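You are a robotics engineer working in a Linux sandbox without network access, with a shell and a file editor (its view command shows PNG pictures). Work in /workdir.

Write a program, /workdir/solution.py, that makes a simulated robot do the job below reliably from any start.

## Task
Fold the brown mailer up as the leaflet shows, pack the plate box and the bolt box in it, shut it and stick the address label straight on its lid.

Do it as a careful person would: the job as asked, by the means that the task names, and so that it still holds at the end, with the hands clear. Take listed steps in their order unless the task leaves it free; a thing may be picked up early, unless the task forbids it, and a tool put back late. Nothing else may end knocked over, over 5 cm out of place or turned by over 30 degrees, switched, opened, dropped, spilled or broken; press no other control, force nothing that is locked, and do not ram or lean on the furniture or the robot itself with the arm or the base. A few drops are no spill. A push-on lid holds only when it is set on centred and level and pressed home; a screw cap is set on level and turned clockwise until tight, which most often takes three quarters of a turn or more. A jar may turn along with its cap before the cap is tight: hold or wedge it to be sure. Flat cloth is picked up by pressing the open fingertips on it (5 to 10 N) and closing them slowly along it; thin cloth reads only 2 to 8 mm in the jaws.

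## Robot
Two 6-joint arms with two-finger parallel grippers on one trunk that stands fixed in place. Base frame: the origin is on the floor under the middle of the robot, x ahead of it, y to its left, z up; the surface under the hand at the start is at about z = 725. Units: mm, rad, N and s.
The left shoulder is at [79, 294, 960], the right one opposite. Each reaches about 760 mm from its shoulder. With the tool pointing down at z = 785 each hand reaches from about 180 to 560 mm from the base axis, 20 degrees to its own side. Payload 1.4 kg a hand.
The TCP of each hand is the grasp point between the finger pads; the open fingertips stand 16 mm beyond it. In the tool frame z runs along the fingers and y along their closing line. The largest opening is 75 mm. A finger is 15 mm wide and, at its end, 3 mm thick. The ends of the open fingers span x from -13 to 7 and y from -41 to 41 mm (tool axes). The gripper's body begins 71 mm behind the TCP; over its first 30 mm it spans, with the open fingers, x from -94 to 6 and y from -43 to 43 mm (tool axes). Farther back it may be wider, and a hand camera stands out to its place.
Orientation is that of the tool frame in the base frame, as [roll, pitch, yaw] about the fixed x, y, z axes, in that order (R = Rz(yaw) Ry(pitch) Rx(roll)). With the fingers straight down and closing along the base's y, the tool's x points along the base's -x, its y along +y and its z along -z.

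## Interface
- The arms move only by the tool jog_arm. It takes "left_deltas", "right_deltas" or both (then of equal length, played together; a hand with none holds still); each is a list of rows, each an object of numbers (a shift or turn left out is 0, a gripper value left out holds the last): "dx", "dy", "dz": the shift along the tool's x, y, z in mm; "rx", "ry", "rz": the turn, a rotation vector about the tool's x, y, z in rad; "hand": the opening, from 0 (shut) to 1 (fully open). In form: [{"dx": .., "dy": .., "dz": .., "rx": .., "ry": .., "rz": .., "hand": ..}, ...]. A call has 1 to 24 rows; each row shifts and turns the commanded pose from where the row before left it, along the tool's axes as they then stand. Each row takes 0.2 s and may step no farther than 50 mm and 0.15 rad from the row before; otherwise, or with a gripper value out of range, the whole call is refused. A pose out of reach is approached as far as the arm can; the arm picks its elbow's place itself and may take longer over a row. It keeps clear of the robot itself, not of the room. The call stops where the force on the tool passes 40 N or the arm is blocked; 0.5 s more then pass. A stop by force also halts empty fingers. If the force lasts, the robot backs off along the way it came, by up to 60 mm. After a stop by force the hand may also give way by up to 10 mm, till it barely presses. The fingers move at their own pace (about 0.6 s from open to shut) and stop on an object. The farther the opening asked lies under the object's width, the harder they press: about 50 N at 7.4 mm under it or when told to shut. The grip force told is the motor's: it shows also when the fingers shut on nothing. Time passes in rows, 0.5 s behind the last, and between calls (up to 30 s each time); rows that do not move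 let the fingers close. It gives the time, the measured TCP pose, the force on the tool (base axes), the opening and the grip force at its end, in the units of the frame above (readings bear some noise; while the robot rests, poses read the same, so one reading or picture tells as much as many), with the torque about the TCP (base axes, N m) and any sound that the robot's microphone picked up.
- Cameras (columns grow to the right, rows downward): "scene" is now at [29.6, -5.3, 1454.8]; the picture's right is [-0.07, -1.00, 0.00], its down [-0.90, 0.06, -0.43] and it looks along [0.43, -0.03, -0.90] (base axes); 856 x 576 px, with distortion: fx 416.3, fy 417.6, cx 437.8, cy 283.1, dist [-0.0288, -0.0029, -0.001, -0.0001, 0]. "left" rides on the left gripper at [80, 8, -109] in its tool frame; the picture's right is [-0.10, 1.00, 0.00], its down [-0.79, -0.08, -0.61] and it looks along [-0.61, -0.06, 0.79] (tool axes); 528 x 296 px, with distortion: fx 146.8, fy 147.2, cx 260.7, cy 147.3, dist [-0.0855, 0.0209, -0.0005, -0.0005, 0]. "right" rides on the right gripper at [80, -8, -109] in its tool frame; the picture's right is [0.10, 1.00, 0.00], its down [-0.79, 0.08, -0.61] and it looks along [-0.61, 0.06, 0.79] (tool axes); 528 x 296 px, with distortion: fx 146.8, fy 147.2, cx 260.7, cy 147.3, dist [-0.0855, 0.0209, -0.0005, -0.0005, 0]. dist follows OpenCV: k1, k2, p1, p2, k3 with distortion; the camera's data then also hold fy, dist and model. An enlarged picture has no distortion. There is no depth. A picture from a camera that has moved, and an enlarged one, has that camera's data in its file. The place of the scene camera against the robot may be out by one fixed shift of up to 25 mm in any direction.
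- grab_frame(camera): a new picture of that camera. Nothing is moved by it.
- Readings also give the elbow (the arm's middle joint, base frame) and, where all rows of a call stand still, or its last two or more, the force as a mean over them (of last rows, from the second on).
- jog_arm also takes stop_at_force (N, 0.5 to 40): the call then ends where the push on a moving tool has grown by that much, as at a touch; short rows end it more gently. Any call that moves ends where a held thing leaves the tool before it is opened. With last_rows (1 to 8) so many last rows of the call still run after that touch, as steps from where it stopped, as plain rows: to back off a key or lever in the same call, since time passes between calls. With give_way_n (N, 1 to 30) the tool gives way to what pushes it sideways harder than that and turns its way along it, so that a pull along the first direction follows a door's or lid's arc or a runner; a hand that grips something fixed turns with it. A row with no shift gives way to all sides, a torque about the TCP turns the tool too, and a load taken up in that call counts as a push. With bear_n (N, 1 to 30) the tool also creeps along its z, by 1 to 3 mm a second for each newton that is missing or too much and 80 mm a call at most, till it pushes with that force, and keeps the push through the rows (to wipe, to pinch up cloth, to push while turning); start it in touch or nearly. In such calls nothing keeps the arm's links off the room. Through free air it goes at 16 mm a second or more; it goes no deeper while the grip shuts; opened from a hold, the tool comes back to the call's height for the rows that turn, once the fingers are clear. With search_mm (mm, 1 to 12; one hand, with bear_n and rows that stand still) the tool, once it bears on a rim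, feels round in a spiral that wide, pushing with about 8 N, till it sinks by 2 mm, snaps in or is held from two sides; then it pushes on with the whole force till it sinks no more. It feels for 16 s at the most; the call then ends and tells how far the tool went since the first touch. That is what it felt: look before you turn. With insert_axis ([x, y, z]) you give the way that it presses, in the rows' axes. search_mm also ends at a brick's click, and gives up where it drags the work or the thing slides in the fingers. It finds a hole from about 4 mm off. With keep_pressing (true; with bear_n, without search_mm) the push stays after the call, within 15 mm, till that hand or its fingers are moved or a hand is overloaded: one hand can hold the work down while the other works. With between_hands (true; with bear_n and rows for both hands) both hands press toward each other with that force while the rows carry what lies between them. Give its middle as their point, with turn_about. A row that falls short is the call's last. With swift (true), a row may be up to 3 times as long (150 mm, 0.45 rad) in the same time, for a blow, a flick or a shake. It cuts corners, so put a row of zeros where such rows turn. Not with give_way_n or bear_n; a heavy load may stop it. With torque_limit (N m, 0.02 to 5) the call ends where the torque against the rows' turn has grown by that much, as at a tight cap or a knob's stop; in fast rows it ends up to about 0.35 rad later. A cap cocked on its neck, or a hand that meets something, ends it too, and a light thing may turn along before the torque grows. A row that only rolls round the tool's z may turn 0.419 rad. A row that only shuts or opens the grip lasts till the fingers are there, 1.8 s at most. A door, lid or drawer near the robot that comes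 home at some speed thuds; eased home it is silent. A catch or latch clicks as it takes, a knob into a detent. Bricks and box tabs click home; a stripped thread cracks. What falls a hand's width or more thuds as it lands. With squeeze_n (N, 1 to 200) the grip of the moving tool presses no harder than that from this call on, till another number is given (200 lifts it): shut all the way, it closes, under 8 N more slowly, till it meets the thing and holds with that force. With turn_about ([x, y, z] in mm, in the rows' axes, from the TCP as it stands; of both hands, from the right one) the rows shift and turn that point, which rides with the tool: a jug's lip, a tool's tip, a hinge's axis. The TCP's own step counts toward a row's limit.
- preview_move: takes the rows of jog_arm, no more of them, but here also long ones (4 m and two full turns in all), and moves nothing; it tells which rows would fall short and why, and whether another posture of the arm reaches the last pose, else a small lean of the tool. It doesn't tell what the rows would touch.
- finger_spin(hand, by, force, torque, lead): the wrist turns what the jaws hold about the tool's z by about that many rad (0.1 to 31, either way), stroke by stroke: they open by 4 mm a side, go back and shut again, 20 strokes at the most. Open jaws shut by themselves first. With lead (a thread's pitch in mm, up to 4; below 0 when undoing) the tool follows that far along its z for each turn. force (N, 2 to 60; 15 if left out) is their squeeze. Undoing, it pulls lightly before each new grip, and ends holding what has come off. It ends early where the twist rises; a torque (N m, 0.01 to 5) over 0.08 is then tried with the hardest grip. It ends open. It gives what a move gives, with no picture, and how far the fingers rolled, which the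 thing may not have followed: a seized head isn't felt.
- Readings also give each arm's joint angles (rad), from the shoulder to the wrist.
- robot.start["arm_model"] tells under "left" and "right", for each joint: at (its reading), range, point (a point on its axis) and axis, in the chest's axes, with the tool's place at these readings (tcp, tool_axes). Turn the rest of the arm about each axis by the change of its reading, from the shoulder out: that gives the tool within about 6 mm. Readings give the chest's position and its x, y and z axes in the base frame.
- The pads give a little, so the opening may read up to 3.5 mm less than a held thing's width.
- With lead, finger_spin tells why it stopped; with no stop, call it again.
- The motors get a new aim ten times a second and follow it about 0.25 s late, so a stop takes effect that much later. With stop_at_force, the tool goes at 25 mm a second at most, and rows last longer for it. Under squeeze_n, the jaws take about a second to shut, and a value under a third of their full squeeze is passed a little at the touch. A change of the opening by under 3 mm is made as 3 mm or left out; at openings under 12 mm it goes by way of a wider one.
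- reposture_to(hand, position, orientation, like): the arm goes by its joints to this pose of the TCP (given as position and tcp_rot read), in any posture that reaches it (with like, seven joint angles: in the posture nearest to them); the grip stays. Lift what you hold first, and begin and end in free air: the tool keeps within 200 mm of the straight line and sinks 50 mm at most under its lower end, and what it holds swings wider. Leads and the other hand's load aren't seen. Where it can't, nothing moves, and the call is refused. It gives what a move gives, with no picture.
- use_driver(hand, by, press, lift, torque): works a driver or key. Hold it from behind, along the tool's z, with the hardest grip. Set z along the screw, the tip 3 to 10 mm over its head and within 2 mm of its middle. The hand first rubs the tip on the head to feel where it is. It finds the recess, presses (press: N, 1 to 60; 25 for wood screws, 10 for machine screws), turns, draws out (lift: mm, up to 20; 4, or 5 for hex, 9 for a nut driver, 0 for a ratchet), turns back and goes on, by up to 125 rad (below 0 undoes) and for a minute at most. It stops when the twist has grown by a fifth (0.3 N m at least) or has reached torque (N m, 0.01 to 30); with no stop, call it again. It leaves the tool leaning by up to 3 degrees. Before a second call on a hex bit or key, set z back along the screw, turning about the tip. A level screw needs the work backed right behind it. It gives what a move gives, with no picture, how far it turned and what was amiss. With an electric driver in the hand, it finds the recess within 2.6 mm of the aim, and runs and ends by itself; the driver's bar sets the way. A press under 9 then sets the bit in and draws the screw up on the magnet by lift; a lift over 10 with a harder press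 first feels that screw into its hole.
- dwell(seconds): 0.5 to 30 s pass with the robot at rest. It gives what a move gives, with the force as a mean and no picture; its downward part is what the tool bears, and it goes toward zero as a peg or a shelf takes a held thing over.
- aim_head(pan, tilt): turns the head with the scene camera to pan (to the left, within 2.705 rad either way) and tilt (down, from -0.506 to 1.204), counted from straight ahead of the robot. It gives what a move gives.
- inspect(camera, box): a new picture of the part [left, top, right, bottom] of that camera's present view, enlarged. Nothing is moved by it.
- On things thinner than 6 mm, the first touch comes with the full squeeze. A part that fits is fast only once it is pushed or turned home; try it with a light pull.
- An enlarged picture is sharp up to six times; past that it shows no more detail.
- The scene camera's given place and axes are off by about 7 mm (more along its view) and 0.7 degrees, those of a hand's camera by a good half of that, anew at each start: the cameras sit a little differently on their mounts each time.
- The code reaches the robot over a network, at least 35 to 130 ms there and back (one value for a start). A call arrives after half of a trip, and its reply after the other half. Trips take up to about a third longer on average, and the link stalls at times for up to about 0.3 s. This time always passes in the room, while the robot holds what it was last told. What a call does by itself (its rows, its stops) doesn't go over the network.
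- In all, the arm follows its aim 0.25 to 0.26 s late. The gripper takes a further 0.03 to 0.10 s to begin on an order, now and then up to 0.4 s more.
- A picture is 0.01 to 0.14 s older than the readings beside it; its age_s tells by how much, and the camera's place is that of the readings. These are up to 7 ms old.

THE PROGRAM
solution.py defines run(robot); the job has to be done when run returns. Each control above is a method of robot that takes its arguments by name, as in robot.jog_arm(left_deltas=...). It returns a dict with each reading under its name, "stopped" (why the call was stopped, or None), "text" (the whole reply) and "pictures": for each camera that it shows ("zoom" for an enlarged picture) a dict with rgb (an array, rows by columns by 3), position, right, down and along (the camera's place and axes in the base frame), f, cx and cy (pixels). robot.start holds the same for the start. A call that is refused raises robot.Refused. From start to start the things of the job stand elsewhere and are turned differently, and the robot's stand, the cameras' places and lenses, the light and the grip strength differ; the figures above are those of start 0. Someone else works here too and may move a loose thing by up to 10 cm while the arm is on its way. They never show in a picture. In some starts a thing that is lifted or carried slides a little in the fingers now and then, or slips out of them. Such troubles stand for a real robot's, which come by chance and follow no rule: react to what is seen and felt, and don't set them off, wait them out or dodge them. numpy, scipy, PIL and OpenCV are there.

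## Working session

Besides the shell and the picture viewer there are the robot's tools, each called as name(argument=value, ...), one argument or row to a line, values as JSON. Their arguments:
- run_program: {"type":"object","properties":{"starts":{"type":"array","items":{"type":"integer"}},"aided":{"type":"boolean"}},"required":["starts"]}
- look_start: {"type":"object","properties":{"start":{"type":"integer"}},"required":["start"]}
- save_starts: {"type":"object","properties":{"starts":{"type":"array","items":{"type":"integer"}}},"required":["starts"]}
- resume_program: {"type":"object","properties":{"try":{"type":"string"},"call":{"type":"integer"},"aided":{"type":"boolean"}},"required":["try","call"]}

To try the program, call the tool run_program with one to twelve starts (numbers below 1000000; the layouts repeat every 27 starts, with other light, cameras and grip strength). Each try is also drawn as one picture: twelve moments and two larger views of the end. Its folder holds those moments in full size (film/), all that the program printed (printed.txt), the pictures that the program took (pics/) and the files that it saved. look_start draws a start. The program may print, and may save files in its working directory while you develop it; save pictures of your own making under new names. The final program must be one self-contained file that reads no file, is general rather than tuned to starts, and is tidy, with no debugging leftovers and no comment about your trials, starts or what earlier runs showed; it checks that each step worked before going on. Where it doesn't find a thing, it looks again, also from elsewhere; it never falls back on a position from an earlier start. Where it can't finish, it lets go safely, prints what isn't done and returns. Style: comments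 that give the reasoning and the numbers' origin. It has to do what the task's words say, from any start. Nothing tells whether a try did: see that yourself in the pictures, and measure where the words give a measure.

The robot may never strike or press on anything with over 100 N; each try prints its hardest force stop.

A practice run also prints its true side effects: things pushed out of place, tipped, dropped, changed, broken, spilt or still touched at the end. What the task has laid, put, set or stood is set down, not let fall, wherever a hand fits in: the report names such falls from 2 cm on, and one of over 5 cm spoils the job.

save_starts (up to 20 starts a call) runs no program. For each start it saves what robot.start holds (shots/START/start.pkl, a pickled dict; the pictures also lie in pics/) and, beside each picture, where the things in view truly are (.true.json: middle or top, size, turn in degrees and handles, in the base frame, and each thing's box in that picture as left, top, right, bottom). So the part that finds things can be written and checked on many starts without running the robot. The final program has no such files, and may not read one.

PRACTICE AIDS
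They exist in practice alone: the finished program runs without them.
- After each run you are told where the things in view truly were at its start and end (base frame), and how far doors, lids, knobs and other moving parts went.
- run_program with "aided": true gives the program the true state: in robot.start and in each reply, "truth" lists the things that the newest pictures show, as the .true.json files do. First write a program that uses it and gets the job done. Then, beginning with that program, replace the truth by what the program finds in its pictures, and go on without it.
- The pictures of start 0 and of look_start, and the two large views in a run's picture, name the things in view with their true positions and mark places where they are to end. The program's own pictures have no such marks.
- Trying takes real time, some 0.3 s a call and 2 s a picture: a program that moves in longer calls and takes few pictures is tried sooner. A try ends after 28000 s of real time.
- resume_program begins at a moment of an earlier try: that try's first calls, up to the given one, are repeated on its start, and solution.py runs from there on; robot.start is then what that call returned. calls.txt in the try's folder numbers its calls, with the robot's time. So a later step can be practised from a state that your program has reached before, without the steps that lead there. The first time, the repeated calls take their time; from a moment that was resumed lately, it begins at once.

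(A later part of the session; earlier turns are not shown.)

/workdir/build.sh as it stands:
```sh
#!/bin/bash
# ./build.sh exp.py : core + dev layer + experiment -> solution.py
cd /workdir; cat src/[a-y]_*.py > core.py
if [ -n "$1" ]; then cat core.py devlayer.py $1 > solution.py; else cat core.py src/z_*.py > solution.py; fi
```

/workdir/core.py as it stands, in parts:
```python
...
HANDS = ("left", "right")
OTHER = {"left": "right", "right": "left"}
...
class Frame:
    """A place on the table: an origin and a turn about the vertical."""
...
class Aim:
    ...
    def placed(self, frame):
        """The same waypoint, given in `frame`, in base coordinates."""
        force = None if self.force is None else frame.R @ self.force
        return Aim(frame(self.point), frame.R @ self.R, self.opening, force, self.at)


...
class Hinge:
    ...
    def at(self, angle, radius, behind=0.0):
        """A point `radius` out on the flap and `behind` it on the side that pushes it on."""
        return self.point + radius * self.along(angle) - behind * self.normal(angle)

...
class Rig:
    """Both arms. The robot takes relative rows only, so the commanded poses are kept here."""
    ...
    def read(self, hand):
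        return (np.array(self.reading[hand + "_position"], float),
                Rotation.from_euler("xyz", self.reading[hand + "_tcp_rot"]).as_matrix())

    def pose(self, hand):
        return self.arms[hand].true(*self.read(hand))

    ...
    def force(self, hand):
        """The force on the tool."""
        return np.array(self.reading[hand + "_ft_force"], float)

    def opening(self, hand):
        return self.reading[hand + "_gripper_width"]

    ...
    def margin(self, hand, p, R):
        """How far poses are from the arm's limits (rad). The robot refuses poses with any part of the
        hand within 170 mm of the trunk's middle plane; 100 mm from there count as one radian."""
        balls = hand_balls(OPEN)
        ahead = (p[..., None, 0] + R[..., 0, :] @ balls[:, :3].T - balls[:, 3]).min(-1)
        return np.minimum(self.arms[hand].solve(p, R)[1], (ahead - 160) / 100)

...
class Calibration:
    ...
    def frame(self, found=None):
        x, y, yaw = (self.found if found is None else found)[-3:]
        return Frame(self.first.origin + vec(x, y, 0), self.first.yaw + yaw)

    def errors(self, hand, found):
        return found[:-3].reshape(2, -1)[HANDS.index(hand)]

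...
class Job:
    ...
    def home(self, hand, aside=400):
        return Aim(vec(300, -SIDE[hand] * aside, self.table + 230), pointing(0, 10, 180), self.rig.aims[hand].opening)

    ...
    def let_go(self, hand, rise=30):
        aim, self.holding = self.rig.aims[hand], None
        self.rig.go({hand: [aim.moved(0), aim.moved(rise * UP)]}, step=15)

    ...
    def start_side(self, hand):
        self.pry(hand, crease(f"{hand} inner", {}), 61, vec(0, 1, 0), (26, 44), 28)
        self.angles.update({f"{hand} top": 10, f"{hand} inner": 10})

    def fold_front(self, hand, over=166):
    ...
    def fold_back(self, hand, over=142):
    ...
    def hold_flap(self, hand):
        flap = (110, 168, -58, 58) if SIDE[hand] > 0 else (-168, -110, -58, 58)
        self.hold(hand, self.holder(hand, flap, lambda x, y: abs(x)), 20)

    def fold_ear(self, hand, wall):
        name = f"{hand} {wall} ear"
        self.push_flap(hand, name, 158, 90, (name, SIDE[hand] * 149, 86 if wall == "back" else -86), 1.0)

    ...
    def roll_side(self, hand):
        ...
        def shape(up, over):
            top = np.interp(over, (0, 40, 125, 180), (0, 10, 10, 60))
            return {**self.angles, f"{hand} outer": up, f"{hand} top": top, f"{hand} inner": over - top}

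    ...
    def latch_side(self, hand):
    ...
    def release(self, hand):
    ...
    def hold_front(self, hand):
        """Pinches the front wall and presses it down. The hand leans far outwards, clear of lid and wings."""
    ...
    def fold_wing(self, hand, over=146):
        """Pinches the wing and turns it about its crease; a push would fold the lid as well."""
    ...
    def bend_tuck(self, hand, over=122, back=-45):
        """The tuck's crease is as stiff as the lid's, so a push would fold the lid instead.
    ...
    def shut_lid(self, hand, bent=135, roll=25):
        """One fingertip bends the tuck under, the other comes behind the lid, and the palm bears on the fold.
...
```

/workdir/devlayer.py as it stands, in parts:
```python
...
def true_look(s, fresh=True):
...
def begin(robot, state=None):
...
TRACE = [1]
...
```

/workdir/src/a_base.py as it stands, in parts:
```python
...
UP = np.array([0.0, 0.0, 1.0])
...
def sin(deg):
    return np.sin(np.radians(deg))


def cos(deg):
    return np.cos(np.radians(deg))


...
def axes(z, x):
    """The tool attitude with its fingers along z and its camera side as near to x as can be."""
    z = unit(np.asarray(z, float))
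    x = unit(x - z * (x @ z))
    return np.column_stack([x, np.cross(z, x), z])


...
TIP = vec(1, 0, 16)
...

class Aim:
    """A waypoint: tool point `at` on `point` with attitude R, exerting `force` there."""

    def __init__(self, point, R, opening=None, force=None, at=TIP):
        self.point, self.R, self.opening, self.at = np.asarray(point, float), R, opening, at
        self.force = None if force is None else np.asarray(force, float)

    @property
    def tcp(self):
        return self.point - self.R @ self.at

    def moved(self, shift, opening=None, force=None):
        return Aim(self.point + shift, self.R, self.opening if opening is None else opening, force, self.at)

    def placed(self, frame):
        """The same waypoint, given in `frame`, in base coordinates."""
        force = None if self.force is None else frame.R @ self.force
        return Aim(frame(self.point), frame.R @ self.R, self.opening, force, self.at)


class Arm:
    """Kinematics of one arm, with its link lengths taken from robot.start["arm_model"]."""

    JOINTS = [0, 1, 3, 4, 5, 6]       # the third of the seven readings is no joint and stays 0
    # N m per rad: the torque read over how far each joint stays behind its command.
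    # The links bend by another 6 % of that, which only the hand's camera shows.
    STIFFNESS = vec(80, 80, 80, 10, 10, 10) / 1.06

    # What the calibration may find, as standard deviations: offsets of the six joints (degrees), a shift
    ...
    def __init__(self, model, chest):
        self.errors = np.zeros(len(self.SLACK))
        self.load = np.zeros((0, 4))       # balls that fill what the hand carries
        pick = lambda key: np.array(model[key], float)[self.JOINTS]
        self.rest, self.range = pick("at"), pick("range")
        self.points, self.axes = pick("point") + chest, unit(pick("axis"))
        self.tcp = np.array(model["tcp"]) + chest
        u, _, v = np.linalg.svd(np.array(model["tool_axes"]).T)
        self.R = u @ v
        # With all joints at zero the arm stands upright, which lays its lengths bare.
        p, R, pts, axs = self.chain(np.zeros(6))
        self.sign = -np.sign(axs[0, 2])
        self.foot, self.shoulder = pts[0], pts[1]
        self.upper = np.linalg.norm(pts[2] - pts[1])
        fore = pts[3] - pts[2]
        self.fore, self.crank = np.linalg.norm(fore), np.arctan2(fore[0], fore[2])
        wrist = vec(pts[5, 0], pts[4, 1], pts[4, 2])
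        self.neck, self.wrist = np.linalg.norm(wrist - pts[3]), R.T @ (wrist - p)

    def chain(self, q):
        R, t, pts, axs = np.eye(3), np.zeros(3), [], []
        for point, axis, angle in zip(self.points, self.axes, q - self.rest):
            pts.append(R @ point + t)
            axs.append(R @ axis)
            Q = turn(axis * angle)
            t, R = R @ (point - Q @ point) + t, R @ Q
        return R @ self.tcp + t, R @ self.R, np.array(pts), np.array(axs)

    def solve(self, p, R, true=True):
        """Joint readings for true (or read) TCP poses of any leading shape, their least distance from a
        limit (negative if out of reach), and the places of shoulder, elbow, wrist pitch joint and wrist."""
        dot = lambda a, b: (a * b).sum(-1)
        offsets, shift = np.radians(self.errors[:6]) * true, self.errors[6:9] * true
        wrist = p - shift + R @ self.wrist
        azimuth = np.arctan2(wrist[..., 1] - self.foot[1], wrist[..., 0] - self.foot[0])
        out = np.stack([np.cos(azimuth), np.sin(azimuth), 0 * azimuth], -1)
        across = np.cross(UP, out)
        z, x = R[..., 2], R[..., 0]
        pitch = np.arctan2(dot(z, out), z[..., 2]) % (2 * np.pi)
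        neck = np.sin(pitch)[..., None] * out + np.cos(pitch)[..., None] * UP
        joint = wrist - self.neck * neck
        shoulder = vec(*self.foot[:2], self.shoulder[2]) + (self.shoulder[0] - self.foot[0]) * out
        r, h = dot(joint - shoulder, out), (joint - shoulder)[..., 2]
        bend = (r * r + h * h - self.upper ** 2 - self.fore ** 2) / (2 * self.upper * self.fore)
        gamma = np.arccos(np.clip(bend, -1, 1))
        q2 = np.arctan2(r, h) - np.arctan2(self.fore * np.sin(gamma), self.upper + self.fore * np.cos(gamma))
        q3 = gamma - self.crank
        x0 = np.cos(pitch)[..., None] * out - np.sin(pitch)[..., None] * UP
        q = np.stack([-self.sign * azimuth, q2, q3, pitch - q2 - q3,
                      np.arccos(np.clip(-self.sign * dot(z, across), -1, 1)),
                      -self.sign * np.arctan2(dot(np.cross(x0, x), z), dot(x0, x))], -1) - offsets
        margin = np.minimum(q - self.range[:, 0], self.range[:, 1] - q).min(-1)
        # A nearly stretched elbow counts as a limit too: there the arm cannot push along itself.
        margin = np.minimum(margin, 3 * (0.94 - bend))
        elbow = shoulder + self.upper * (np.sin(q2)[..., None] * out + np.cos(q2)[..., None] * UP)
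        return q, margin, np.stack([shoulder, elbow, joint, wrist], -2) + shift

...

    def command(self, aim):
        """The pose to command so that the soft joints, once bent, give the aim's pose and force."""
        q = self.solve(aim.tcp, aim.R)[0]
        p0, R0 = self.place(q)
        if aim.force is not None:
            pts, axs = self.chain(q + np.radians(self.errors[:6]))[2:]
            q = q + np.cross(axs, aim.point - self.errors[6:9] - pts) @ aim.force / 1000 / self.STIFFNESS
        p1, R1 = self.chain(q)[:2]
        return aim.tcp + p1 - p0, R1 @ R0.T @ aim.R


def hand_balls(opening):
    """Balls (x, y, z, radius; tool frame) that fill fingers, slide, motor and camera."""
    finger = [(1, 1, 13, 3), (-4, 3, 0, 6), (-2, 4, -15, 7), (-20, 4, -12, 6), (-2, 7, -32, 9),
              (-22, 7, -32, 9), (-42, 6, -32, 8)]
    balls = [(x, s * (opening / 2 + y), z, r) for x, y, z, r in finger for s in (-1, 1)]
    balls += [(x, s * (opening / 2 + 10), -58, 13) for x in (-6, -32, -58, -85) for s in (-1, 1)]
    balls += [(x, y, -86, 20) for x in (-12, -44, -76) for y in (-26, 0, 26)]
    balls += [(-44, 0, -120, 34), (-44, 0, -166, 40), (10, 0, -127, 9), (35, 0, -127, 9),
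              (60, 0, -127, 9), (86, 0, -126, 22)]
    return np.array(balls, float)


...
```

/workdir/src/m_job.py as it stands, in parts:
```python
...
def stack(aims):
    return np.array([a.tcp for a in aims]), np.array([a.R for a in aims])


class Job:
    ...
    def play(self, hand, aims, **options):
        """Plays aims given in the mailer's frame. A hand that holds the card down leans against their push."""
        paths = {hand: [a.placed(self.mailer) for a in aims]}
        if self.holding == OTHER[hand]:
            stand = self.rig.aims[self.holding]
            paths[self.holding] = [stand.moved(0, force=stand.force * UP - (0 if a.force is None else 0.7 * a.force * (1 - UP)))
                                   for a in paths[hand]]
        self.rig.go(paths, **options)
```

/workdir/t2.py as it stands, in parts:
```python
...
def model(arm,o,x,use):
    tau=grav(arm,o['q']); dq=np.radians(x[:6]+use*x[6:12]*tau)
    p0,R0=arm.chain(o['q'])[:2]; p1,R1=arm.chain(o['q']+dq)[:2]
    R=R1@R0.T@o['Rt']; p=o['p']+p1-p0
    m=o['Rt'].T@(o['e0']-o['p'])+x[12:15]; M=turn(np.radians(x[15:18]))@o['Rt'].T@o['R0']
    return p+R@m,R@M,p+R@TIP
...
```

View /workdir/tmp/maps.jpg

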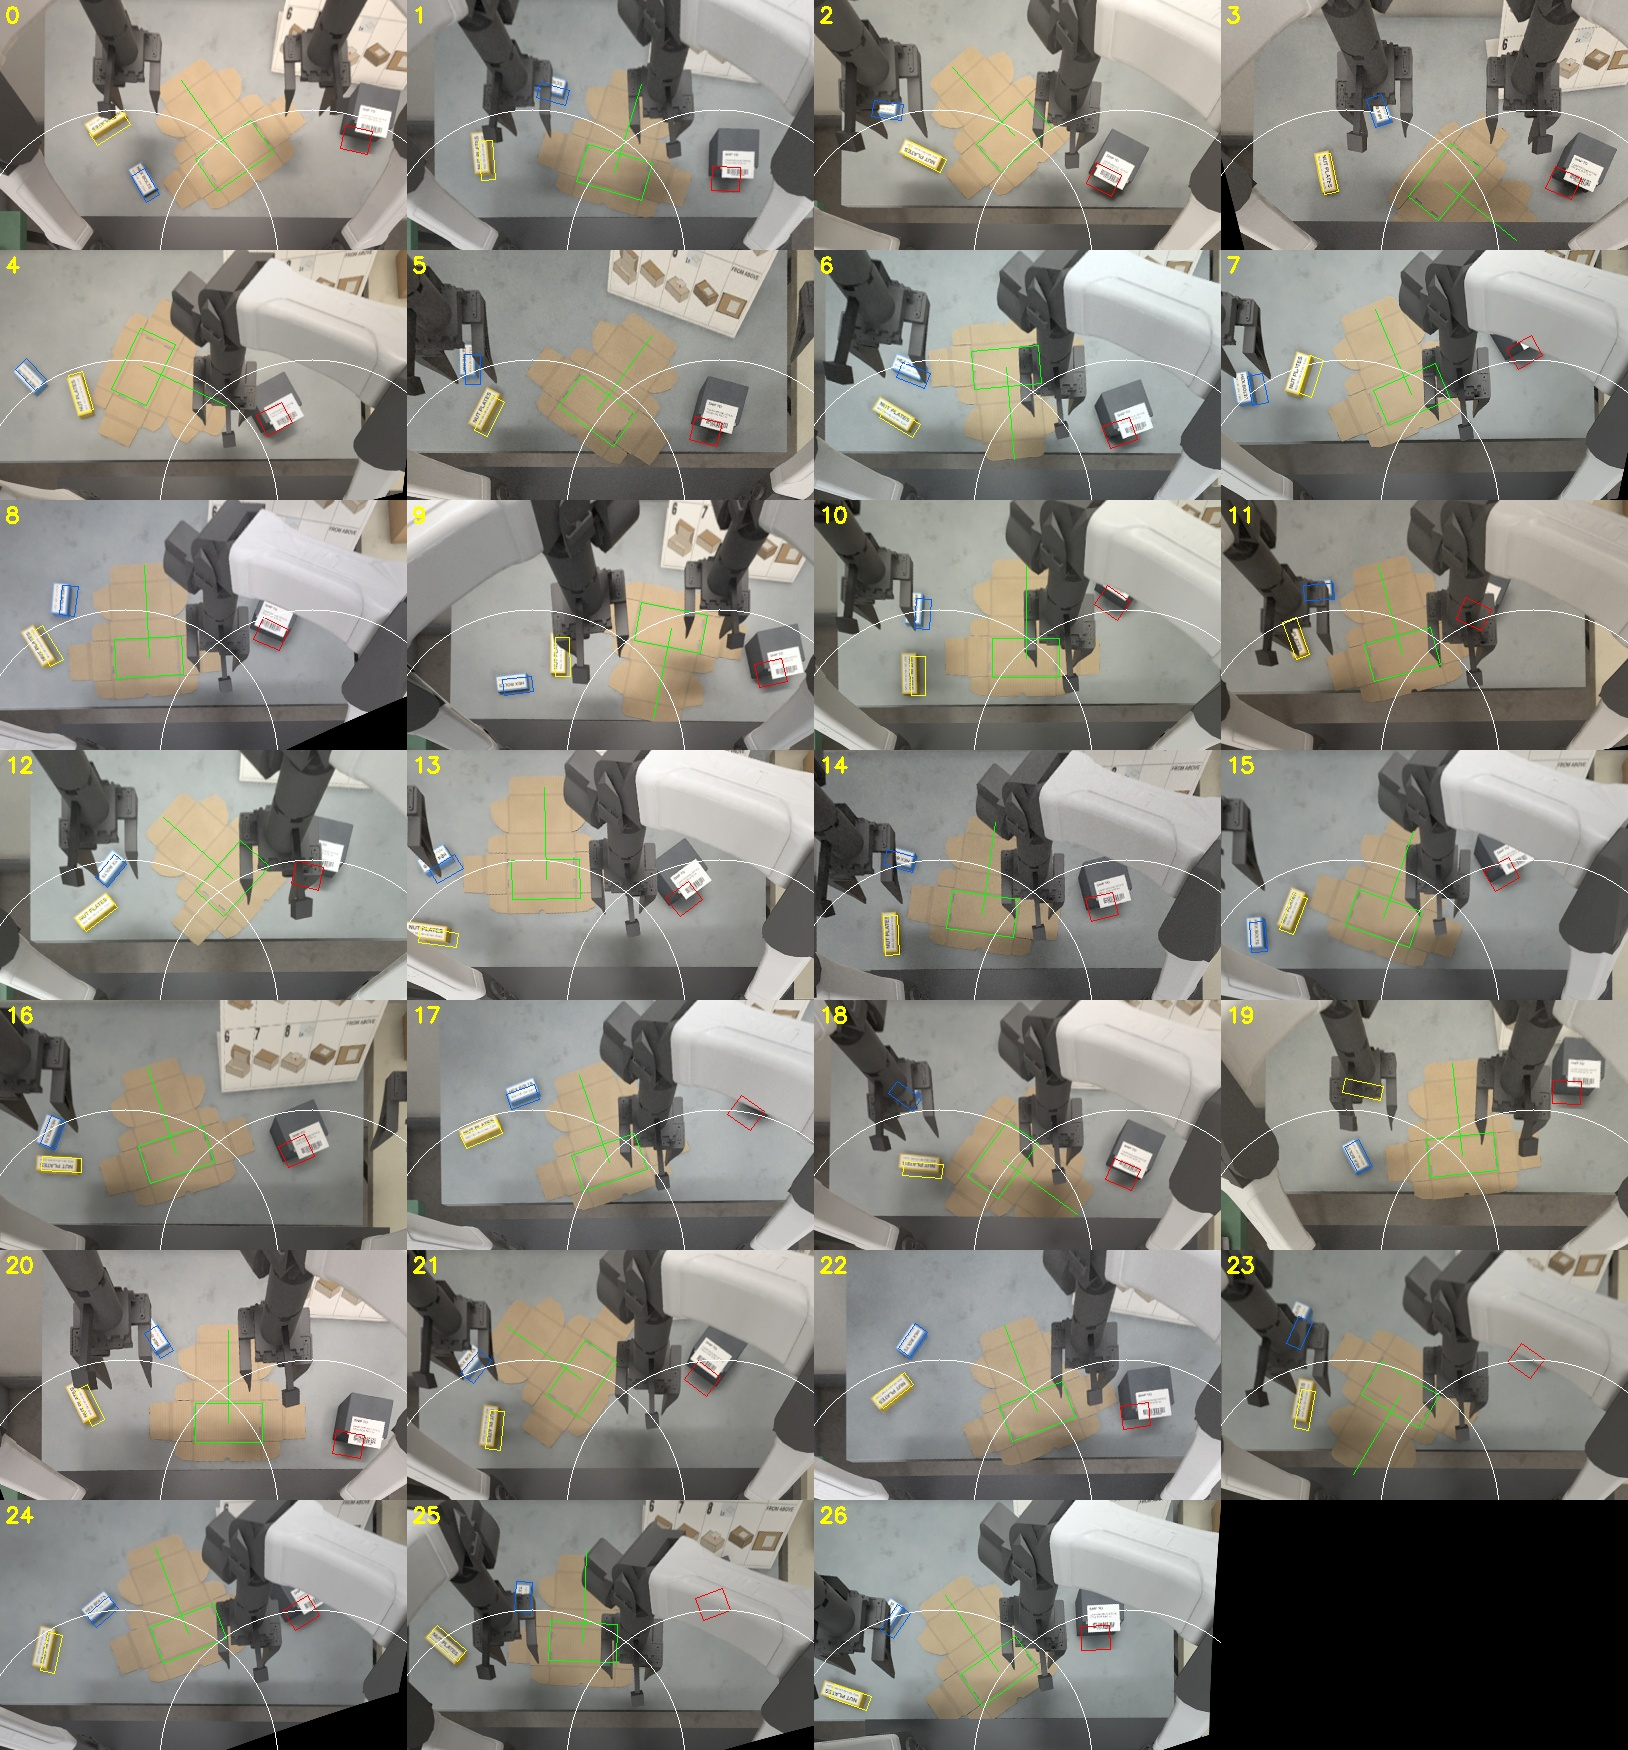

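```bash
cd /workdir && cat > exp.py <<'EOF'
REC = {}; STAGE = ['']
_go2 = Rig.go
def go2(s, paths, **kw):
    ln = sys._getframe(1); ln = ln.f_back if ln.f_code.co_name in ('play', 'touch', 'press') else ln
    if ln.f_code.co_name != 'travel':
        for h, path in paths.items():
            for a in (path if isinstance(path, list) else [path]):
                m = JOB.mailer; inv = Frame(-m.origin @ m.R, -m.yaw); b = a.placed(inv)
                REC.setdefault(STAGE[0], {}).setdefault(h, []).append((b.point, b.R, s.opening(h) if b.opening is None else b.opening, b.force, b.at))
    _go2(s, paths, **kw)
Rig.go = go2
def stage(n): STAGE[0] = n
@guarded
def run(robot):
    job = begin(robot); rig = job.rig; TRACE[0] = 0
    true_look(job); home(job)
    job.mailer = Frame((418, 20, 725), -90)
    for h in HANDS: stage('pry ' + h); job.start_side(h); home(job)
    stage('front'); job.fold_front('left'); home(job)
    job.mailer = Frame((379, 21, 725), -90)
    stage('back'); job.fold_back('left'); home(job)
    job.angles.update({'left wing': 8, 'left back ear': -20, 'right back ear': -20})
    for h in HANDS:
        stage('ears ' + h)
        if h == 'left': job.hold_flap(OTHER[h])
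        job.fold_ear(h, 'back'); job.fold_ear(h, 'front')
        if h == 'left': job.let_go(OTHER[h])
        stage('roll ' + h); job.roll_side(h); job.latch_side(h)
    stage('x'); job.release('right')
    job.mailer = Frame((378, -10, 725), -90)
    stage('holdfront'); job.hold_front('right'); job.release('right')
    for h in HANDS: stage('wing ' + h); job.fold_wing(h); home(job)
    stage('tuck'); job.hold_front('right'); job.bend_tuck('left')
    stage('shut'); job.shut_lid('left')
    pickle.dump(REC, open('/workdir/tmp/rec.pkl', 'wb'))
EOF
./build.sh exp.py && python3 dry.py 10 'WARN|holder|pusher' 2>&1 | tail -40
```

```text
dry ok 271 calls 762 s; cpu 19.5
   holder right free 13 apart 11 w 62 at [55. 32.  3.] z [ -1.  -2. -10.] x [-5. -8.  2.]
WARN go2:1945 left margin 0.61 cmd -0.02 gap 43
WARN go2:1945 left margin 0.62 cmd 0.02 gap 128
   holder right free 7 apart 36 w 62 at [ -1. -25.   3.] z [  0.   2. -10.] x [ -0. -10.  -2.]
   holder right free -1 apart 222 w 62 at [148. -19.   3.] z [-4.  0. -9.] x [-9.  0.  4.]
   holder right free 16 apart 422 w 62 at [133. -10.   3.] z [ -2.   0. -10.] x [-10.   0.   2.]
   pusher cost 51 0/26/-81 -28/26/-90 -20/39/-86 -20/39/-86 0/39/-66 0/39/-66 20/39/-62 40/39/-42 40/39/-42 40/39/-42 40/39/-42 49/52/-35 49/52/-35 49/52/-35 49/52/-35
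   pusher cost 185 0/0/-180 103/13/-177 103/13/-177 55/26/173 55/26/173 20/39/175 40/39/-165 40/39/-140 40/39/-115 40/39/-93 40/39/-74 40/39/-58 40/39/-42 20/39/-46 20/39
   holder right free 6 apart 65 w 62 at [88.  0.  3.] z [-6.  0. -8.] x [ 8. -0. -6.]
WARN go2:1945 left margin 0.65 cmd 0.07 gap 156
WARN go2:1945 left margin 0.65 cmd 0.07 gap 156
WARN go2:1945 left margin 0.65 cmd 0.07 gap 156
WARN go2:1945 left margin 0.65 cmd 0.07 gap 156
WARN go2:1945 left margin 0.62 cmd 0.04 gap 163
   pusher cost 124 180/39/-66 -164/52/-54 -164/52/-54 -164/52/-54 180/52/-70 164/52/-87 164/52/-100 147/52/-117 131/52/-133 131/52/-133 131/52/-133 131/52/-133 131/52/-14
   pusher cost 173 154/13/-5 103/13/3 111/26/-7 111/26/-7 120/39/-13 140/39/-15 140/39/-40 147/52/-63 164/52/-70 164/52/-70 164/52/-70 164/52/-70 164/52/-70 164/52/-70 16
WARN go2:1945 right margin 0.68 cmd 0.07 gap 86
WARN go2:1945 left margin -0.49 cmd -0.49 gap 139
WARN go2:1945 left margin -0.51 cmd -0.51 gap 71
WARN go2:1945 left margin -0.15 cmd -0.14 gap 92
```

```bash
cd /workdir && python3 - <<'EOF'
import re
s=open('src/a_base.py').read()
old=s[s.index("    def chain(self, q):"):s.index("    def solve(self, p, R, true=True):")]
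new='''    def chain(self, q):
        """TCP poses and the joints' points and axes, for joint angles of any leading shape."""
        R, t, pts, axs = np.eye(3) + 0 * q[..., :1, None], 0 * q[..., :3], [], []
        for i, (point, axis, cross) in enumerate(zip(self.points, self.axes, self.crosses)):
            pts.append(R @ point + t)
            axs.append(R @ axis)
            angle = q[..., i, None, None] - self.rest[i]
            R = R + R @ (np.sin(angle) * cross + (1 - np.cos(angle)) * (cross @ cross))
            t = pts[-1] - R @ point
        return R @ self.tcp + t, R @ self.R, np.stack(pts, -2), np.stack(axs, -2)

'''
s=s.replace(old,new)
s=s.replace('''        self.tcp = np.array(model["tcp"]) + chest
''','''        self.crosses = np.cross(np.eye(3), self.axes[:, None])
        self.tcp = np.array(model["tcp"]) + chest
''')
old=s[s.index("    def command(self, aim):"):s.index("def hand_balls")]
new='''    def command(self, aim):
        """The pose to command so that the soft joints, once bent, give the aim's pose and force."""
        q = self.solve(aim.tcp, aim.R)[0]
        p0, R0, pts, axs = self.chain(q + np.radians(self.errors[:6]))
        levers = np.cross(axs, (aim.point - self.errors[6:9])[..., None, :] - pts)
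        p1, R1 = self.chain(q + (levers * aim.force[..., None, :]).sum(-1) / 1000 / self.STIFFNESS)[:2]
        return aim.tcp + p1 - p0 - self.errors[6:9], R1 @ np.swapaxes(R0, -1, -2) @ aim.R


'''
s=s.replace(old,new)
old=s[s.index("class Aim:"):s.index("class Arm:")]
new='''class Aim:
    """A waypoint: tool point `at` on `point` with attitude R, exerting `force` there. All but the
    opening may have leading axes, for many waypoints at once."""

    def __init__(self, point, R, opening=None, force=None, at=TIP):
        self.point, self.R, self.opening, self.at = np.asarray(point, float), R, opening, at
        self.force = np.zeros(3) if force is None else np.asarray(force, float)

    @property
    def tcp(self):
        return self.point - (self.R @ self.at[..., None])[..., 0]

    def moved(self, shift, opening=None, force=None):
        return Aim(self.point + shift, self.R, self.opening if opening is None else opening, force, self.at)

    def placed(self, frame):
        """The same waypoint, given in `frame`, in base coordinates."""
        return Aim(frame(self.point), frame.R @ self.R, self.opening, self.force @ frame.R.T, self.at)


'''
s=s.replace(old,new)
open('src/a_base.py','w').write(s)
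s=open('src/m_job.py').read()
s=s.replace("(0 if a.force is None else 0.7 * a.force * (1 - UP))","0.7 * a.force * (1 - UP)")
open('src/m_job.py','w').write(s)
EOF
grep -n "force is None\|force is not None" src/*.py devlayer.py; ./build.sh exp.py && python3 dry.py 10 'WARN|holder' 2>&1 | tail -40
```

```text
src/a_base.py:126:        self.force = np.zeros(3) if force is None else np.asarray(force, float)
dry ok 271 calls 762 s; cpu 22.3
   holder right free 13 apart 11 w 62 at [55. 32.  3.] z [ -1.  -2. -10.] x [-5. -8.  2.]
WARN go2:1946 left margin 0.61 cmd -0.02 gap 43
WARN go2:1946 left margin 0.62 cmd 0.02 gap 128
   holder right free 7 apart 36 w 62 at [ -1. -25.   3.] z [  0.   2. -10.] x [ -0. -10.  -2.]
   holder right free -1 apart 222 w 62 at [148. -19.   3.] z [-4.  0. -9.] x [-9.  0.  4.]
   holder right free 16 apart 422 w 62 at [133. -10.   3.] z [ -2.   0. -10.] x [-10.   0.   2.]
   holder right free 6 apart 65 w 62 at [88.  0.  3.] z [-6.  0. -8.] x [ 8. -0. -6.]
WARN go2:1946 left margin 0.65 cmd 0.07 gap 156
WARN go2:1946 left margin 0.65 cmd 0.07 gap 156
WARN go2:1946 left margin 0.65 cmd 0.07 gap 156
WARN go2:1946 left margin 0.65 cmd 0.07 gap 156
WARN go2:1946 left margin 0.62 cmd 0.04 gap 163
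WARN go2:1946 right margin 0.68 cmd 0.07 gap 86
WARN go2:1946 left margin -0.49 cmd -0.49 gap 139
WARN go2:1946 left margin -0.51 cmd -0.51 gap 71
WARN go2:1946 left margin -0.15 cmd -0.14 gap 92
```

```bash
cd /workdir && cat > t11.py <<'EOF'
import pickle,sys
from core import *
np.set_printoptions(precision=0, suppress=True, linewidth=200)
class R0: start=pickle.load(open('shots/10/start.pkl','rb'))
rig=Rig(R0); REC=pickle.load(open('tmp/rec.pkl','rb'))
def many(rows,k=1):
    rows=rows[::k]
    return Aim(np.array([r[0] for r in rows]),np.array([r[1] for r in rows]),max(r[2] for r in rows),np.array([r[3] for r in rows]),np.array([r[4] for r in rows]))
def marg(h,A,f):
    a=A.placed(f); return min(rig.margin(h,a.tcp,a.R).min(), rig.margin(h,*rig.arms[h].command(a)).min()+0.04)
xs=range(340,501,20); ys=range(250,-151,-50)
if __name__=='__main__':
  for st,h in [('pry left','left'),('front','left'),('back','left'),('roll left','left'),('holdfront','right'),('wing left','left'),('tuck','left'),('shut','left')]:
    A=many(REC[st][h]); print(st,h,len(A.point))
    for x in xs:
        print(x,' | '.join(' '.join((f'{m*100:3.0f}' if (m:=marg(h,A,Frame((x,y,725),yaw)))>0.03 else '  .') for y in ys) for yaw in(-110,-90,-70,-50)))
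EOF
python3 t11.py
```

```text
pry left left 44
340   .   .  11  20  28  34  39  43  45 |   .   .   .   .   .   .   .   .   . |   .   .   .   .   .   .   .   .   . |   .   .   .   .   .   .   .   .   .
360  11  20  29  37  45  51  56  60  62 |   .   .   .   .   .   .   .   .   . |   .   .   .   .   .   .   .   .   . |   .   .   .   .   .   .   .   .   .
380  29  38  46  54  61  68  73  72  70 |   .   .   .   .   .   .   .   .   5 |   .   .   .   .   .   .   .   .   . |   .   .   .   .   .   .   .   .   .
400  48  55  64  71  78  80  76  73  71 |  12  17  20  21  20  19  19  20  22 |   .   .   .   .   .   .   .   .   . |   .   .   .   .   .   .   .   .   .
420  65  73  81  89  87  81  77  74  71 |  31  35  38  39  38  38  37  38  40 |   .   .   .   .   .   .   .   .   . |   .   .   .   .   .   .   .   .   .
440  83  88  92  95  88  82  78  74  72 |  49  53  56  57  57  56  56  56  36 |   .   .   .   .   .   .   .   .   . |   .   .   .   .   .   .   .   .   .
460  95  98 101  96  89  83  79  75  46 |  68  72  75  76  72  69  69  66  10 |  12   8   4   .   .   .   .   5   . |   .   .   .   .   .   .   .   .   .
480  88  95 101  96  90  84  80  76  17 |  87  88  82  76  72  70  69  63   . |  29  25  21  19  17  18  20   7   . |   .   .   .   .   .   .   .   .   .
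500  56  87  93  96  91  85  81  64   . |  96  88  82  77  73  70  69  42   . |  47  43  39  37  36  36  31   .   . |   .   .   .   .   .   .   .   .   .
front left 79
340   .   .   .   .   .   .   .   .   . |   .   .   .   .   .   .   .   .   . |   .   .   .   .   .   .   .   .   . |   .   .   .   .   .   .   .   .   .
360   .   .   .   .   .   .   .   .   . |   .   .   .   .   .   .   .   .   . |   .   .   .   .   .   .   .   .   . |   .   .   .   .   .   .   .   .   .
380   .   .   .   .   8   5   3   .   . |   .   .   .   .   .   .   .   .   . |   .   .   .   .   .   .   .   .   . |   .   .   .   .   .   .   .   .   .
400   .   .   .   .   5   .   .   .   . |   .   .   .   .   .   .   .   .   . |   .   .   .   .   .   .   .   .   . |   .   .   .   .   .   .   .   .   .
420   .   .   .   .   .   .   .   .   . |   .  13   5   5   4   4   6   8  11 |   .   .   .   .   .   .   .   .   . |   .   .   .   .   .   .   .   .   .
440   .   .   .   .   .   .   .   .   . |   .  14  13  13  19  21  22  24   . |   .   .   .   .   .   .   .   .   . |   .   .   .   .   .   .   .   .   .
460   .   .   .   .   .   .   .   .   . |   .   5  12  18  23  26  26   .   . |   4   .   9  14  17  17  17  17  17 |   .   .   .   .   .   .   .   4   6
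480   .   .   .   .   .   .   .   .   . |   .   .   .   7  11  12   .   .   . |  11  10  16  26  35  37  37  37  37 |   .   .   .   4   9  13  17  20  23
500   .   .   .   .   .   .   .   .   . |   .   .   .   .   .   .   .   .   . |  19  18  23  33  46  55  57  57   8 |  10  12  16  21  25  29  33  37  40
back left 93
340   .   .   .   .   .   .   .   .   . |   .   .   .   .   4   .   .   .   . |   .   .   .   .   .   .   .   .   . |   .   .   .   .   .   .   .   .   .
360   .   .   .   .   .   .   .   .   . |   .   .   .   .   7   8   .   .   . |   .   .   .   .   .   .   .   .   . |   .   .   .   .   .   .   .   .   .
380   .   .   .   .   .   .   .   .   . |   .   .   .   .   7  13   .   .   . |   .   .   .   .   .   .   .   .   . |   .   .   .   .   .   .   .   .   .
400   .   .   .   .   .   .   .   .   . |   .   .   .   .   8   .   .   .   . |   .   .   .   .   .   .   .   .   . |   .   .   .   .   .   .   .   .   .
420   .   .   .   .   .   .   .   .   . |   .   .   .   .   .   .   .   .   . |   .   .   5   .   .   .   .   .   . |   .   .   .   .   .   .   .   .   .
440   .   .   .   .   .   .   .   .   . |   .   .   .   .   .   .   .   .   . |   .   .  12   5   .   .   .   .   . |   .   .   .   .   .   .   .   .   .
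460   .   .   .   .   .   .   .   .   . |   .   .   .   .   .   .   .   .   . |   .   .  19   .   .   .   .   .   . |   .   .   .   .   .   .   .   .   .
480   .   .   .   .   .   .   .   .   . |   .   .   .   .   .   .   .   .   . |   .   .   .   .   .   .   .   .   . |   4   .   .   .   .   .   .   .   .
500   .   .   .   .   .   .   .   .   . |   .   .   .   .   .   .   .   .   . |   .   .   .   .   .   .   .   .   . |   5   .   .   .   .   .   .   .   .
roll left left 77
340   .   .   .   3   6  10  14  17  20 |   .   .   .   .   .   .   .   .   . |   .   .   .   .   .   .   .   .   . |   .   .   .   .   .   .   .   .   .
360   .  17  18  20  23  26  30  33  36 |   .   .   .   .   .   .   .   .   3 |   .   .   .   .   .   .   .   .   . |   .   .   .   .   .   .   .   .   .
380   .  10  36  37  40  43  46  50  53 |   .   .   .   .   6  10  14  17  20 |   .   .   .   .   .   .   .   .   . |   .   .   .   .   .   .   .   .   .
400   .   .  41  54  57  60  63  66  69 |  14  15  16  19  23  26  30  33  36 |   .   .   .   3   7   7   7   7   7 |   .   .   .   .   .   .   .   .   .
420   .   .   6  60  67  69  73  77  82 |  32  32  33  36  39  43  46  50  53 |  10  11  15  20  24  26  22  23  27 |   .   .   .   .   .   .   .   .   .
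440   .   .   .  26  67  70  73  77  82 |  49  49  50  53  56  59  63  66  69 |  27  29  32  36  41  34  30  31  37 |   .   .   .   .   .   .   .   .   .
460   .   .   .   .  32  68  73  77  81 |  50  66  68  70  73  76  78  74  71 |  44  46  47  51  49  42  38  39  17 |   .   .   .   .   .   .   .   .   .
480   .   .   .   .   .  25  48  59  57 |  21  67  69  71  75  81  80  76  72 |  60  55  55  59  58  50  47  47   . |  11  11  11  10   .   .   6   .   .
500   .   .   .   .   .   .   4  14  13 |   .  67  69  72  76  81  81  77  68 |  68  64  64  67  66  58  55  56   . |  31  31  28  16   9   8  13   .   .
holdfront right 11
340   8   6   4   .   .   .   .   .   . |  34  33  31  30  30  30  32  36  43 |  61  61  60  61  62  64  51  28   5 |  23  53  57  46  33  17   .   .   .
360  26  23  21  19  16  13  11  10  13 |  52  51  50  49  49  49  52  52  54 |  80  80  80  80  82  68  48  27   5 |   .  44  49  43  29  14   .   .   .
380  43  41  39  36  34  31  29  29  32 |  71  69  68  68  68  69  64  61  57 |  85  91  88  85  80  64  45  25   5 |   .  29  40  39  26  12   .   .   .
400  61  59  56  54  52  49  48  46  44 |  89  88  87  87  87  79  73  70  57 |  58  86  87  84  76  61  43  24   5 |   .   .  30  33  23   9   .   .   .
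420  79  77  74  72  70  68  61  54  52 |  99 107 106 101  96  88  82  78  56 |  28  79  83  82  73  58  41  23   4 |   .   .  17  23  20   7   .   .   .
440  91  95  92  90  88  79  69  63  61 |  78 108 104 100  95  90  86  76  56 |   .  66  75  76  70  55  39  22   4 |   .   .   .  12  14   5   .   .   .
460  69 107 110 108 100  87  77  71  69 |  50 104 103  98  94  89  85  75  55 |   .  31  67  68  65  53  37  21   4 |   .   .   .   .   .   .   .   .   .
480  44 102 115 123 108  95  86  80  78 |  21  95 101  97  93  88  85  73  55 |   .   .  54  60  58  50  35  20   4 |   .   .   .   .   .   .   .   .   .
500  18  97 111 121 115 104  94  89  87 |   .  63 100  96  92  88  84  72  55 |   .   .  16  50  49  45  34  19   4 |   .   .   .   .   .   .   .   .   .
wing left left 35
340   .   .   7  23  39  50  37   .   . |   4  15  15  15  15  15   .   .   . |   .   .   .   .   .   .   .   .   . |   .   .   .   .   .   .   .   .   .
360   .   .   8  21  32  42  36   .   . |   7  22  35  35  35  20   .   .   . |   8   8   8   6   .   .   .   .   . |   .   .   .   .   .   .   .   .   .
380   .   .   .  13  25  34  34   .   . |  10  24  41  53  38  18   .   .   . |  28  28  24   9   .   .   .   .   . |   8   .   .   .   .   .   .   .   .
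400   .   .   .   3  15  23  21   .   . |  11  26  42  54  36  15   .   .   . |  45  44  27  12   .   .   .   .   . |  17   .   .   .   .   .   .   .   .
420   .   .   .   .   .   .   .   .   . |   5  23  40  53  34  10   .   .   . |  48  45  29  15   .   .   .   .   . |  18   .   .   .   .   .   .   .   .
440   .   .   .   .   .   .   .   .   . |   .  18  35  50  31   .   .   .   . |  52  47  31  14   .   .   .   .   . |  19   3   .   .   .   .   .   .   .
460   .   .   .   .   .   .   .   .   . |   .   9  28  44  25   .   .   .   . |  51  43  27   8   .   .   .   .   . |  19   5   .   .   .   .   .   .   .
480   .   .   .   .   .   .   .   .   . |   .   .  19  36   9   .   .   .   . |  48  39  22   .   .   .   .   .   . |  18   3   .   .   .   .   .   .   .
500   .   .   .   .   .   .   .   .   . |   .   .   .  15   .   .   .   .   . |  44  33  15   .   .   .   .   .   . |  10   .   .   .   .   .   .   .   .
tuck left 29
340   .   .   .   .   .   .   .   .   . |   .   7   9  16  23  23  23  16   . |   .   .   .   .   .   .   .   .   . |   .   .   .   .   .   .   .   .   .
360   .   .   .   .   .   .   .   .   . |   .   7  16  23  33  38  28   .   . |   3   5  12  19  19  19  19  19  19 |   .   9  11  11  11  11  11  11  11
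380   .   .   .   .   .   .   .   .   . |   .   .  11  20  25  27   .   .   . |  11  12  19  29  39  39  39  39  29 |   8  15  26  31  31  31  31  31  31
400   .   .   .   .   .   .   .   .   . |   .   .   .   9  13   .   .   .   . |  18  20  26  36  45  53  59  48   . |  16  22  32  39  48  51  51  51  51
420   .   .   .   .   .   .   .   .   . |   .   .   .   .   .   .   .   .   . |  14  27  33  42  49  57  54  12   . |  23  29  36  43  52  62  64  58  54
440   .   .   .   .   .   .   .   .   . |   .   .   .   .   .   .   .   .   . |   6  21  34  43  50  47  16   .   . |  31  36  41  47  55  65  67  62  51
460   .   .   .   .   .   .   .   .   . |   .   .   .   .   .   .   .   .   . |   .  11  24  34  26   7   .   .   . |  39  43  46  52  59  69  71  65  17
480   .   .   .   .   .   .   .   .   . |   .   .   .   .   .   .   .   .   . |   .   .   .   .   .   .   .   .   . |  42  48  51  56  63  72  72  32   .
500   .   .   .   .   .   .   .   .   . |   .   .   .   .   .   .   .   .   . |   .   .   .   .   .   .   .   .   . |  35  49  56  61  68  64  35   .   .
shut left 39
340   .   .   .   .   .   .   .   .   . |   .   .   8  20  29  37  36   .   . |   .   4  12  24  27  27  27  27  27 |   .   .   .   .   5   9  12  16  18
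360   .   .   .   .   .   .   .   .   . |   .   .   .  10  19  24   .   .   . |  11  12  19  31  45  47  47  47  45 |   7  14  18  20  23  27  30  33  36
380   .   .   .   .   .   .   .   .   . |   .   .   .   .   5   .   .   .   . |   8  20  26  37  51  67  67  64  10 |  15  22  32  39  41  45  48  51  54
400   .   .   .   .   .   .   .   .   . |   .   .   .   .   .   .   .   .   . |   .  19  34  44  57  69  70  28   . |  23  29  39  52  60  63  66  69  72
420   .   .   .   .   .   .   .   .   . |   .   .   .   .   .   .   .   .   . |   .  11  28  43  55  62  32   .   . |  31  36  46  59  74  81  84  87  76
440   .   .   .   .   .   .   .   .   . |   .   .   .   .   .   .   .   .   . |   .   .  18  33  40  22   .   .   . |  39  44  53  65  77  83  89  92  41
460   .   .   .   .   .   .   .   .   . |   .   .   .   .   .   .   .   .   . |   .   .   .   .   .   .   .   .   . |  39  52  61  72  77  82  88  56   6
480   .   .   .   .   .   .   .   .   . |   .   .   .   .   .   .   .   .   . |   .   .   .   .   .   .   .   .   . |  32  52  68  72  76  81  58  18   .
500   .   .   .   .   .   .   .   .   . |   .   .   .   .   .   .   .   .   . |   .   .   .   .   .   .   .   .   . |   6  42  61  69  63  47  19   .   .
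```

```bash
cd /workdir && cat > t12.py <<'EOF'
from t11 import *
def detail(st,h,pose,k=3):
    A=many(REC[st][h],k); f=Frame((pose[0],pose[1],725),pose[2]); a=A.placed(f); arm=rig.arms[h]
    q=np.degrees(arm.solve(a.tcp,a.R)[0]); c=arm.command(a); qc=np.degrees(arm.solve(*c)[0]); m=rig.margin(h,a.tcp,a.R); mc=rig.margin(h,*c)
    print(st,pose)
    for i in range(len(q)):
        if min(m[i],mc[i])<0.2: print(i*k,A.point[i],q[i],qc[i],f'{m[i]:.2f} {mc[i]:.2f}',A.force[i])
detail('back','left',(420,20,-90)); detail('back','left',(400,150,-90)); detail('back','left',(400,-80,-90)); detail('front','left',(400,100,-90),2); detail('front','left',(470,200,-90),2)
EOF
python3 t12.py
```

```text
back (420, 20, -90)
33 [-122.  198.    2.] [ 28.  84.  30.  43. 134.   7.] [ 30.  94.  34.  45. 115.  12.] -0.07 0.01 [  4.   0. -23.]
36 [-122.  198.    2.] [ 27.  80.  37.  40. 138.   3.] [ 29.  89.  42.  44. 120.   6.] 0.06 0.17 [  4.   0. -23.]
45 [-164.  192.    6.] [-5. 90. 28. 39. 25. 19.] [-5. 90. 28. 39. 25. 19.] -0.08 -0.08 [0. 0. 0.]
48 [-120.  192.    6.] [-1. 86. 39. 24. 27. 27.] [-1. 86. 39. 24. 27. 27.] 0.12 0.12 [0. 0. 0.]
51 [-120.  192.    6.] [-1. 88. 37. 25. 27. 26.] [-1. 88. 37. 25. 27. 26.] 0.06 0.06 [0. 0. 0.]
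54 [-120.  192.    8.] [-1. 89. 36. 26. 27. 26.] [-1. 89. 36. 26. 27. 26.] 0.04 0.04 [0. 0. 0.]
back (400, 150, -90)
45 [-164.  192.    6.] [-18.  96.  14.  77.  23. -14.] [-18.  96.  14.  77.  23. -14.] -1.12 -1.12 [0. 0. 0.]
48 [-120.  192.    6.] [-14.  97.  14.  67.  23.  -4.] [-14.  97.  14.  67.  23.  -4.] -0.58 -0.58 [0. 0. 0.]
51 [-120.  192.    6.] [-15.  98.  14.  67.  23.  -5.] [-15.  98.  14.  67.  23.  -5.] -0.68 -0.68 [0. 0. 0.]
54 [-120.  192.    8.] [-15.  98.  14.  67.  23.  -5.] [-15.  98.  14.  67.  23.  -5.] -0.71 -0.71 [0. 0. 0.]
57 [-117.  182.   51.] [-15.  80.  41.  49.  19. -14.] [-15.  79.  41.  50.  17. -14.] 0.16 0.15 [ 0. -1.  2.]
78 [-119.   18.  124.] [ -20.   29.  114.   52.   23. -128.] [ -20.   29.  115.   55.   25. -128.] -0.18 -0.17 [-0. -2. -1.]
81 [-118.  -25.   98.] [ -24.   26.  132.   42.   25. -160.] [ -24.   26.  132.   44.   27. -159.] -0.74 -0.72 [-0. -2. -2.]
84 [-118.  -22.  101.] [ -24.   26.  130.   43.   25. -158.] [ -24.   26.  130.   43.   25. -158.] -0.69 -0.69 [0. 0. 0.]
87 [-119.   34.  128.] [ -19.   31.  109.   53.   22. -116.] [ -19.   31.  109.   53.   22. -116.] 0.03 0.03 [0. 0. 0.]
back (400, -80, -90)
15 [-122.  198.    2.] [ 34.  90.  14.  54. 123.  21.] [ 35. 102.  14.  61. 109.  23.] -0.35 -0.34 [  4.   0. -23.]
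18 [-122.  198.    2.] [ 32.  82.  27.  48. 126.  17.] [ 34.  92.  32.  54. 113.  19.] -0.10 -0.03 [  4.   0. -23.]
30 [-122.  198.    2.] [ 33.  89.  14.  53. 121.  21.] [ 34. 102.  14.  61. 108.  24.] -0.21 -0.19 [  3.   0. -23.]
33 [-122.  198.    2.] [ 37.  92.  14.  60. 137.  20.] [ 39. 103.  14.  67. 117.  20.] -1.22 -1.19 [  4.   0. -23.]
36 [-122.  198.    2.] [ 36.  90.  14.  63. 141.  17.] [ 38. 101.  14.  70. 122.  16.] -1.10 -1.07 [  4.   0. -23.]
39 [-122.  198.    2.] [ 33.  89.  14.  57. 129.  17.] [ 35.  93.  14.  57. 121.  18.] -0.29 -0.29 [ 4.  0. -9.]
front (400, 100, -90)
24 [-45. -90.   1.] [ 24.  20. 151.  -8.  59. -62.] [ 24.  25. 154.   3.  64. -59.] 0.42 -0.12 [  0.   0. -23.]
26 [-45. -90.   1.] [ 24.  20. 151.  -8.  59. -62.] [ 24.  25. 154.   3.  64. -59.] 0.42 -0.12 [  0.   0. -23.]
44 [ -70. -138.   52.] [ 24.  -7. 175. -30.  66. -68.] [ 24.  -7. 175. -30.  66. -68.] -0.07 -0.07 [0. 0. 0.]
46 [ -70. -134.   10.] [ 23.  23. 176. -61.  66. -68.] [ 23.  23. 176. -61.  66. -68.] -0.03 -0.03 [0. 0. 0.]
48 [ -70. -109.   20.] [ 20.  16. 171. -47.  64. -71.] [ 20.  15. 170. -51.  64. -72.] 0.08 0.09 [-0.  2.  3.]
50 [-70. -98.  33.] [ 19.  10. 168. -38.  63. -72.] [ 18.   9. 166. -46.  64. -74.] 0.12 0.16 [0. 4. 4.]
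front (470, 200, -90)
34 [-45. -90.   1.] [ -1.  72.  63.  88.  56. -91.] [ -1.  76.  63.  60.  61. -97.] 0.00 0.37 [  0.   4. -23.]
36 [-45. -90.   1.] [ -1.  62.  77.  84.  56. -91.] [ -1.  66.  77.  59.  61. -95.] 0.08 0.41 [  0.   4. -23.]
38 [-45. -90.   1.] [ -1.  62.  77.  84.  56. -91.] [ -1.  63.  76.  70.  57. -93.] 0.08 0.31 [ 0.  4. -9.]
```

```bash
cd /workdir && python3 - <<'EOF'
import cv2,numpy as np
L=[]
for n in (16,5):
    s=cv2.imread(f'shots/{n}/pics/000_scene.png'); r=cv2.imread(f'shots/{n}/pics/000_right.png'); l=cv2.imread(f'shots/{n}/pics/000_left.png')
    h=np.vstack([l,r]); h=cv2.resize(h,(int(528*576/592),576))
    L.append(np.hstack([s,h]))
cv2.imwrite('tmp/s.jpg',np.vstack(L))
EOF
ls runs/047_start10/pics | head -50 | tr '\n' ' '
```

```text
000_left.json 000_left.png 000_right.json 000_right.png 000_scene.json 000_scene.png 003_scene.json 003_scene.png 008_left.json 008_left.png 012_left.json 012_left.png 016_left.json 016_left.png 019_left.json 019_left.png 023_left.json 023_left.png 027_left.json 027_left.png 031_left.json 031_left.png 034_left.json 034_left.png 044_right.json 044_right.png 048_right.json 048_right.png 052_right.json 052_right.png 055_right.json 055_right.png 059_right.json 059_right.png 063_right.json 063_right.png 068_right.json 068_right.png 072_right.json 072_right.png 078_zoom.json 078_zoom.png 079_zoom.json 079_zoom.png 084_zoom.json 084_zoom.png 087_zoom.json 087_zoom.png 090_zoom.json 090_zoom.png 
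```

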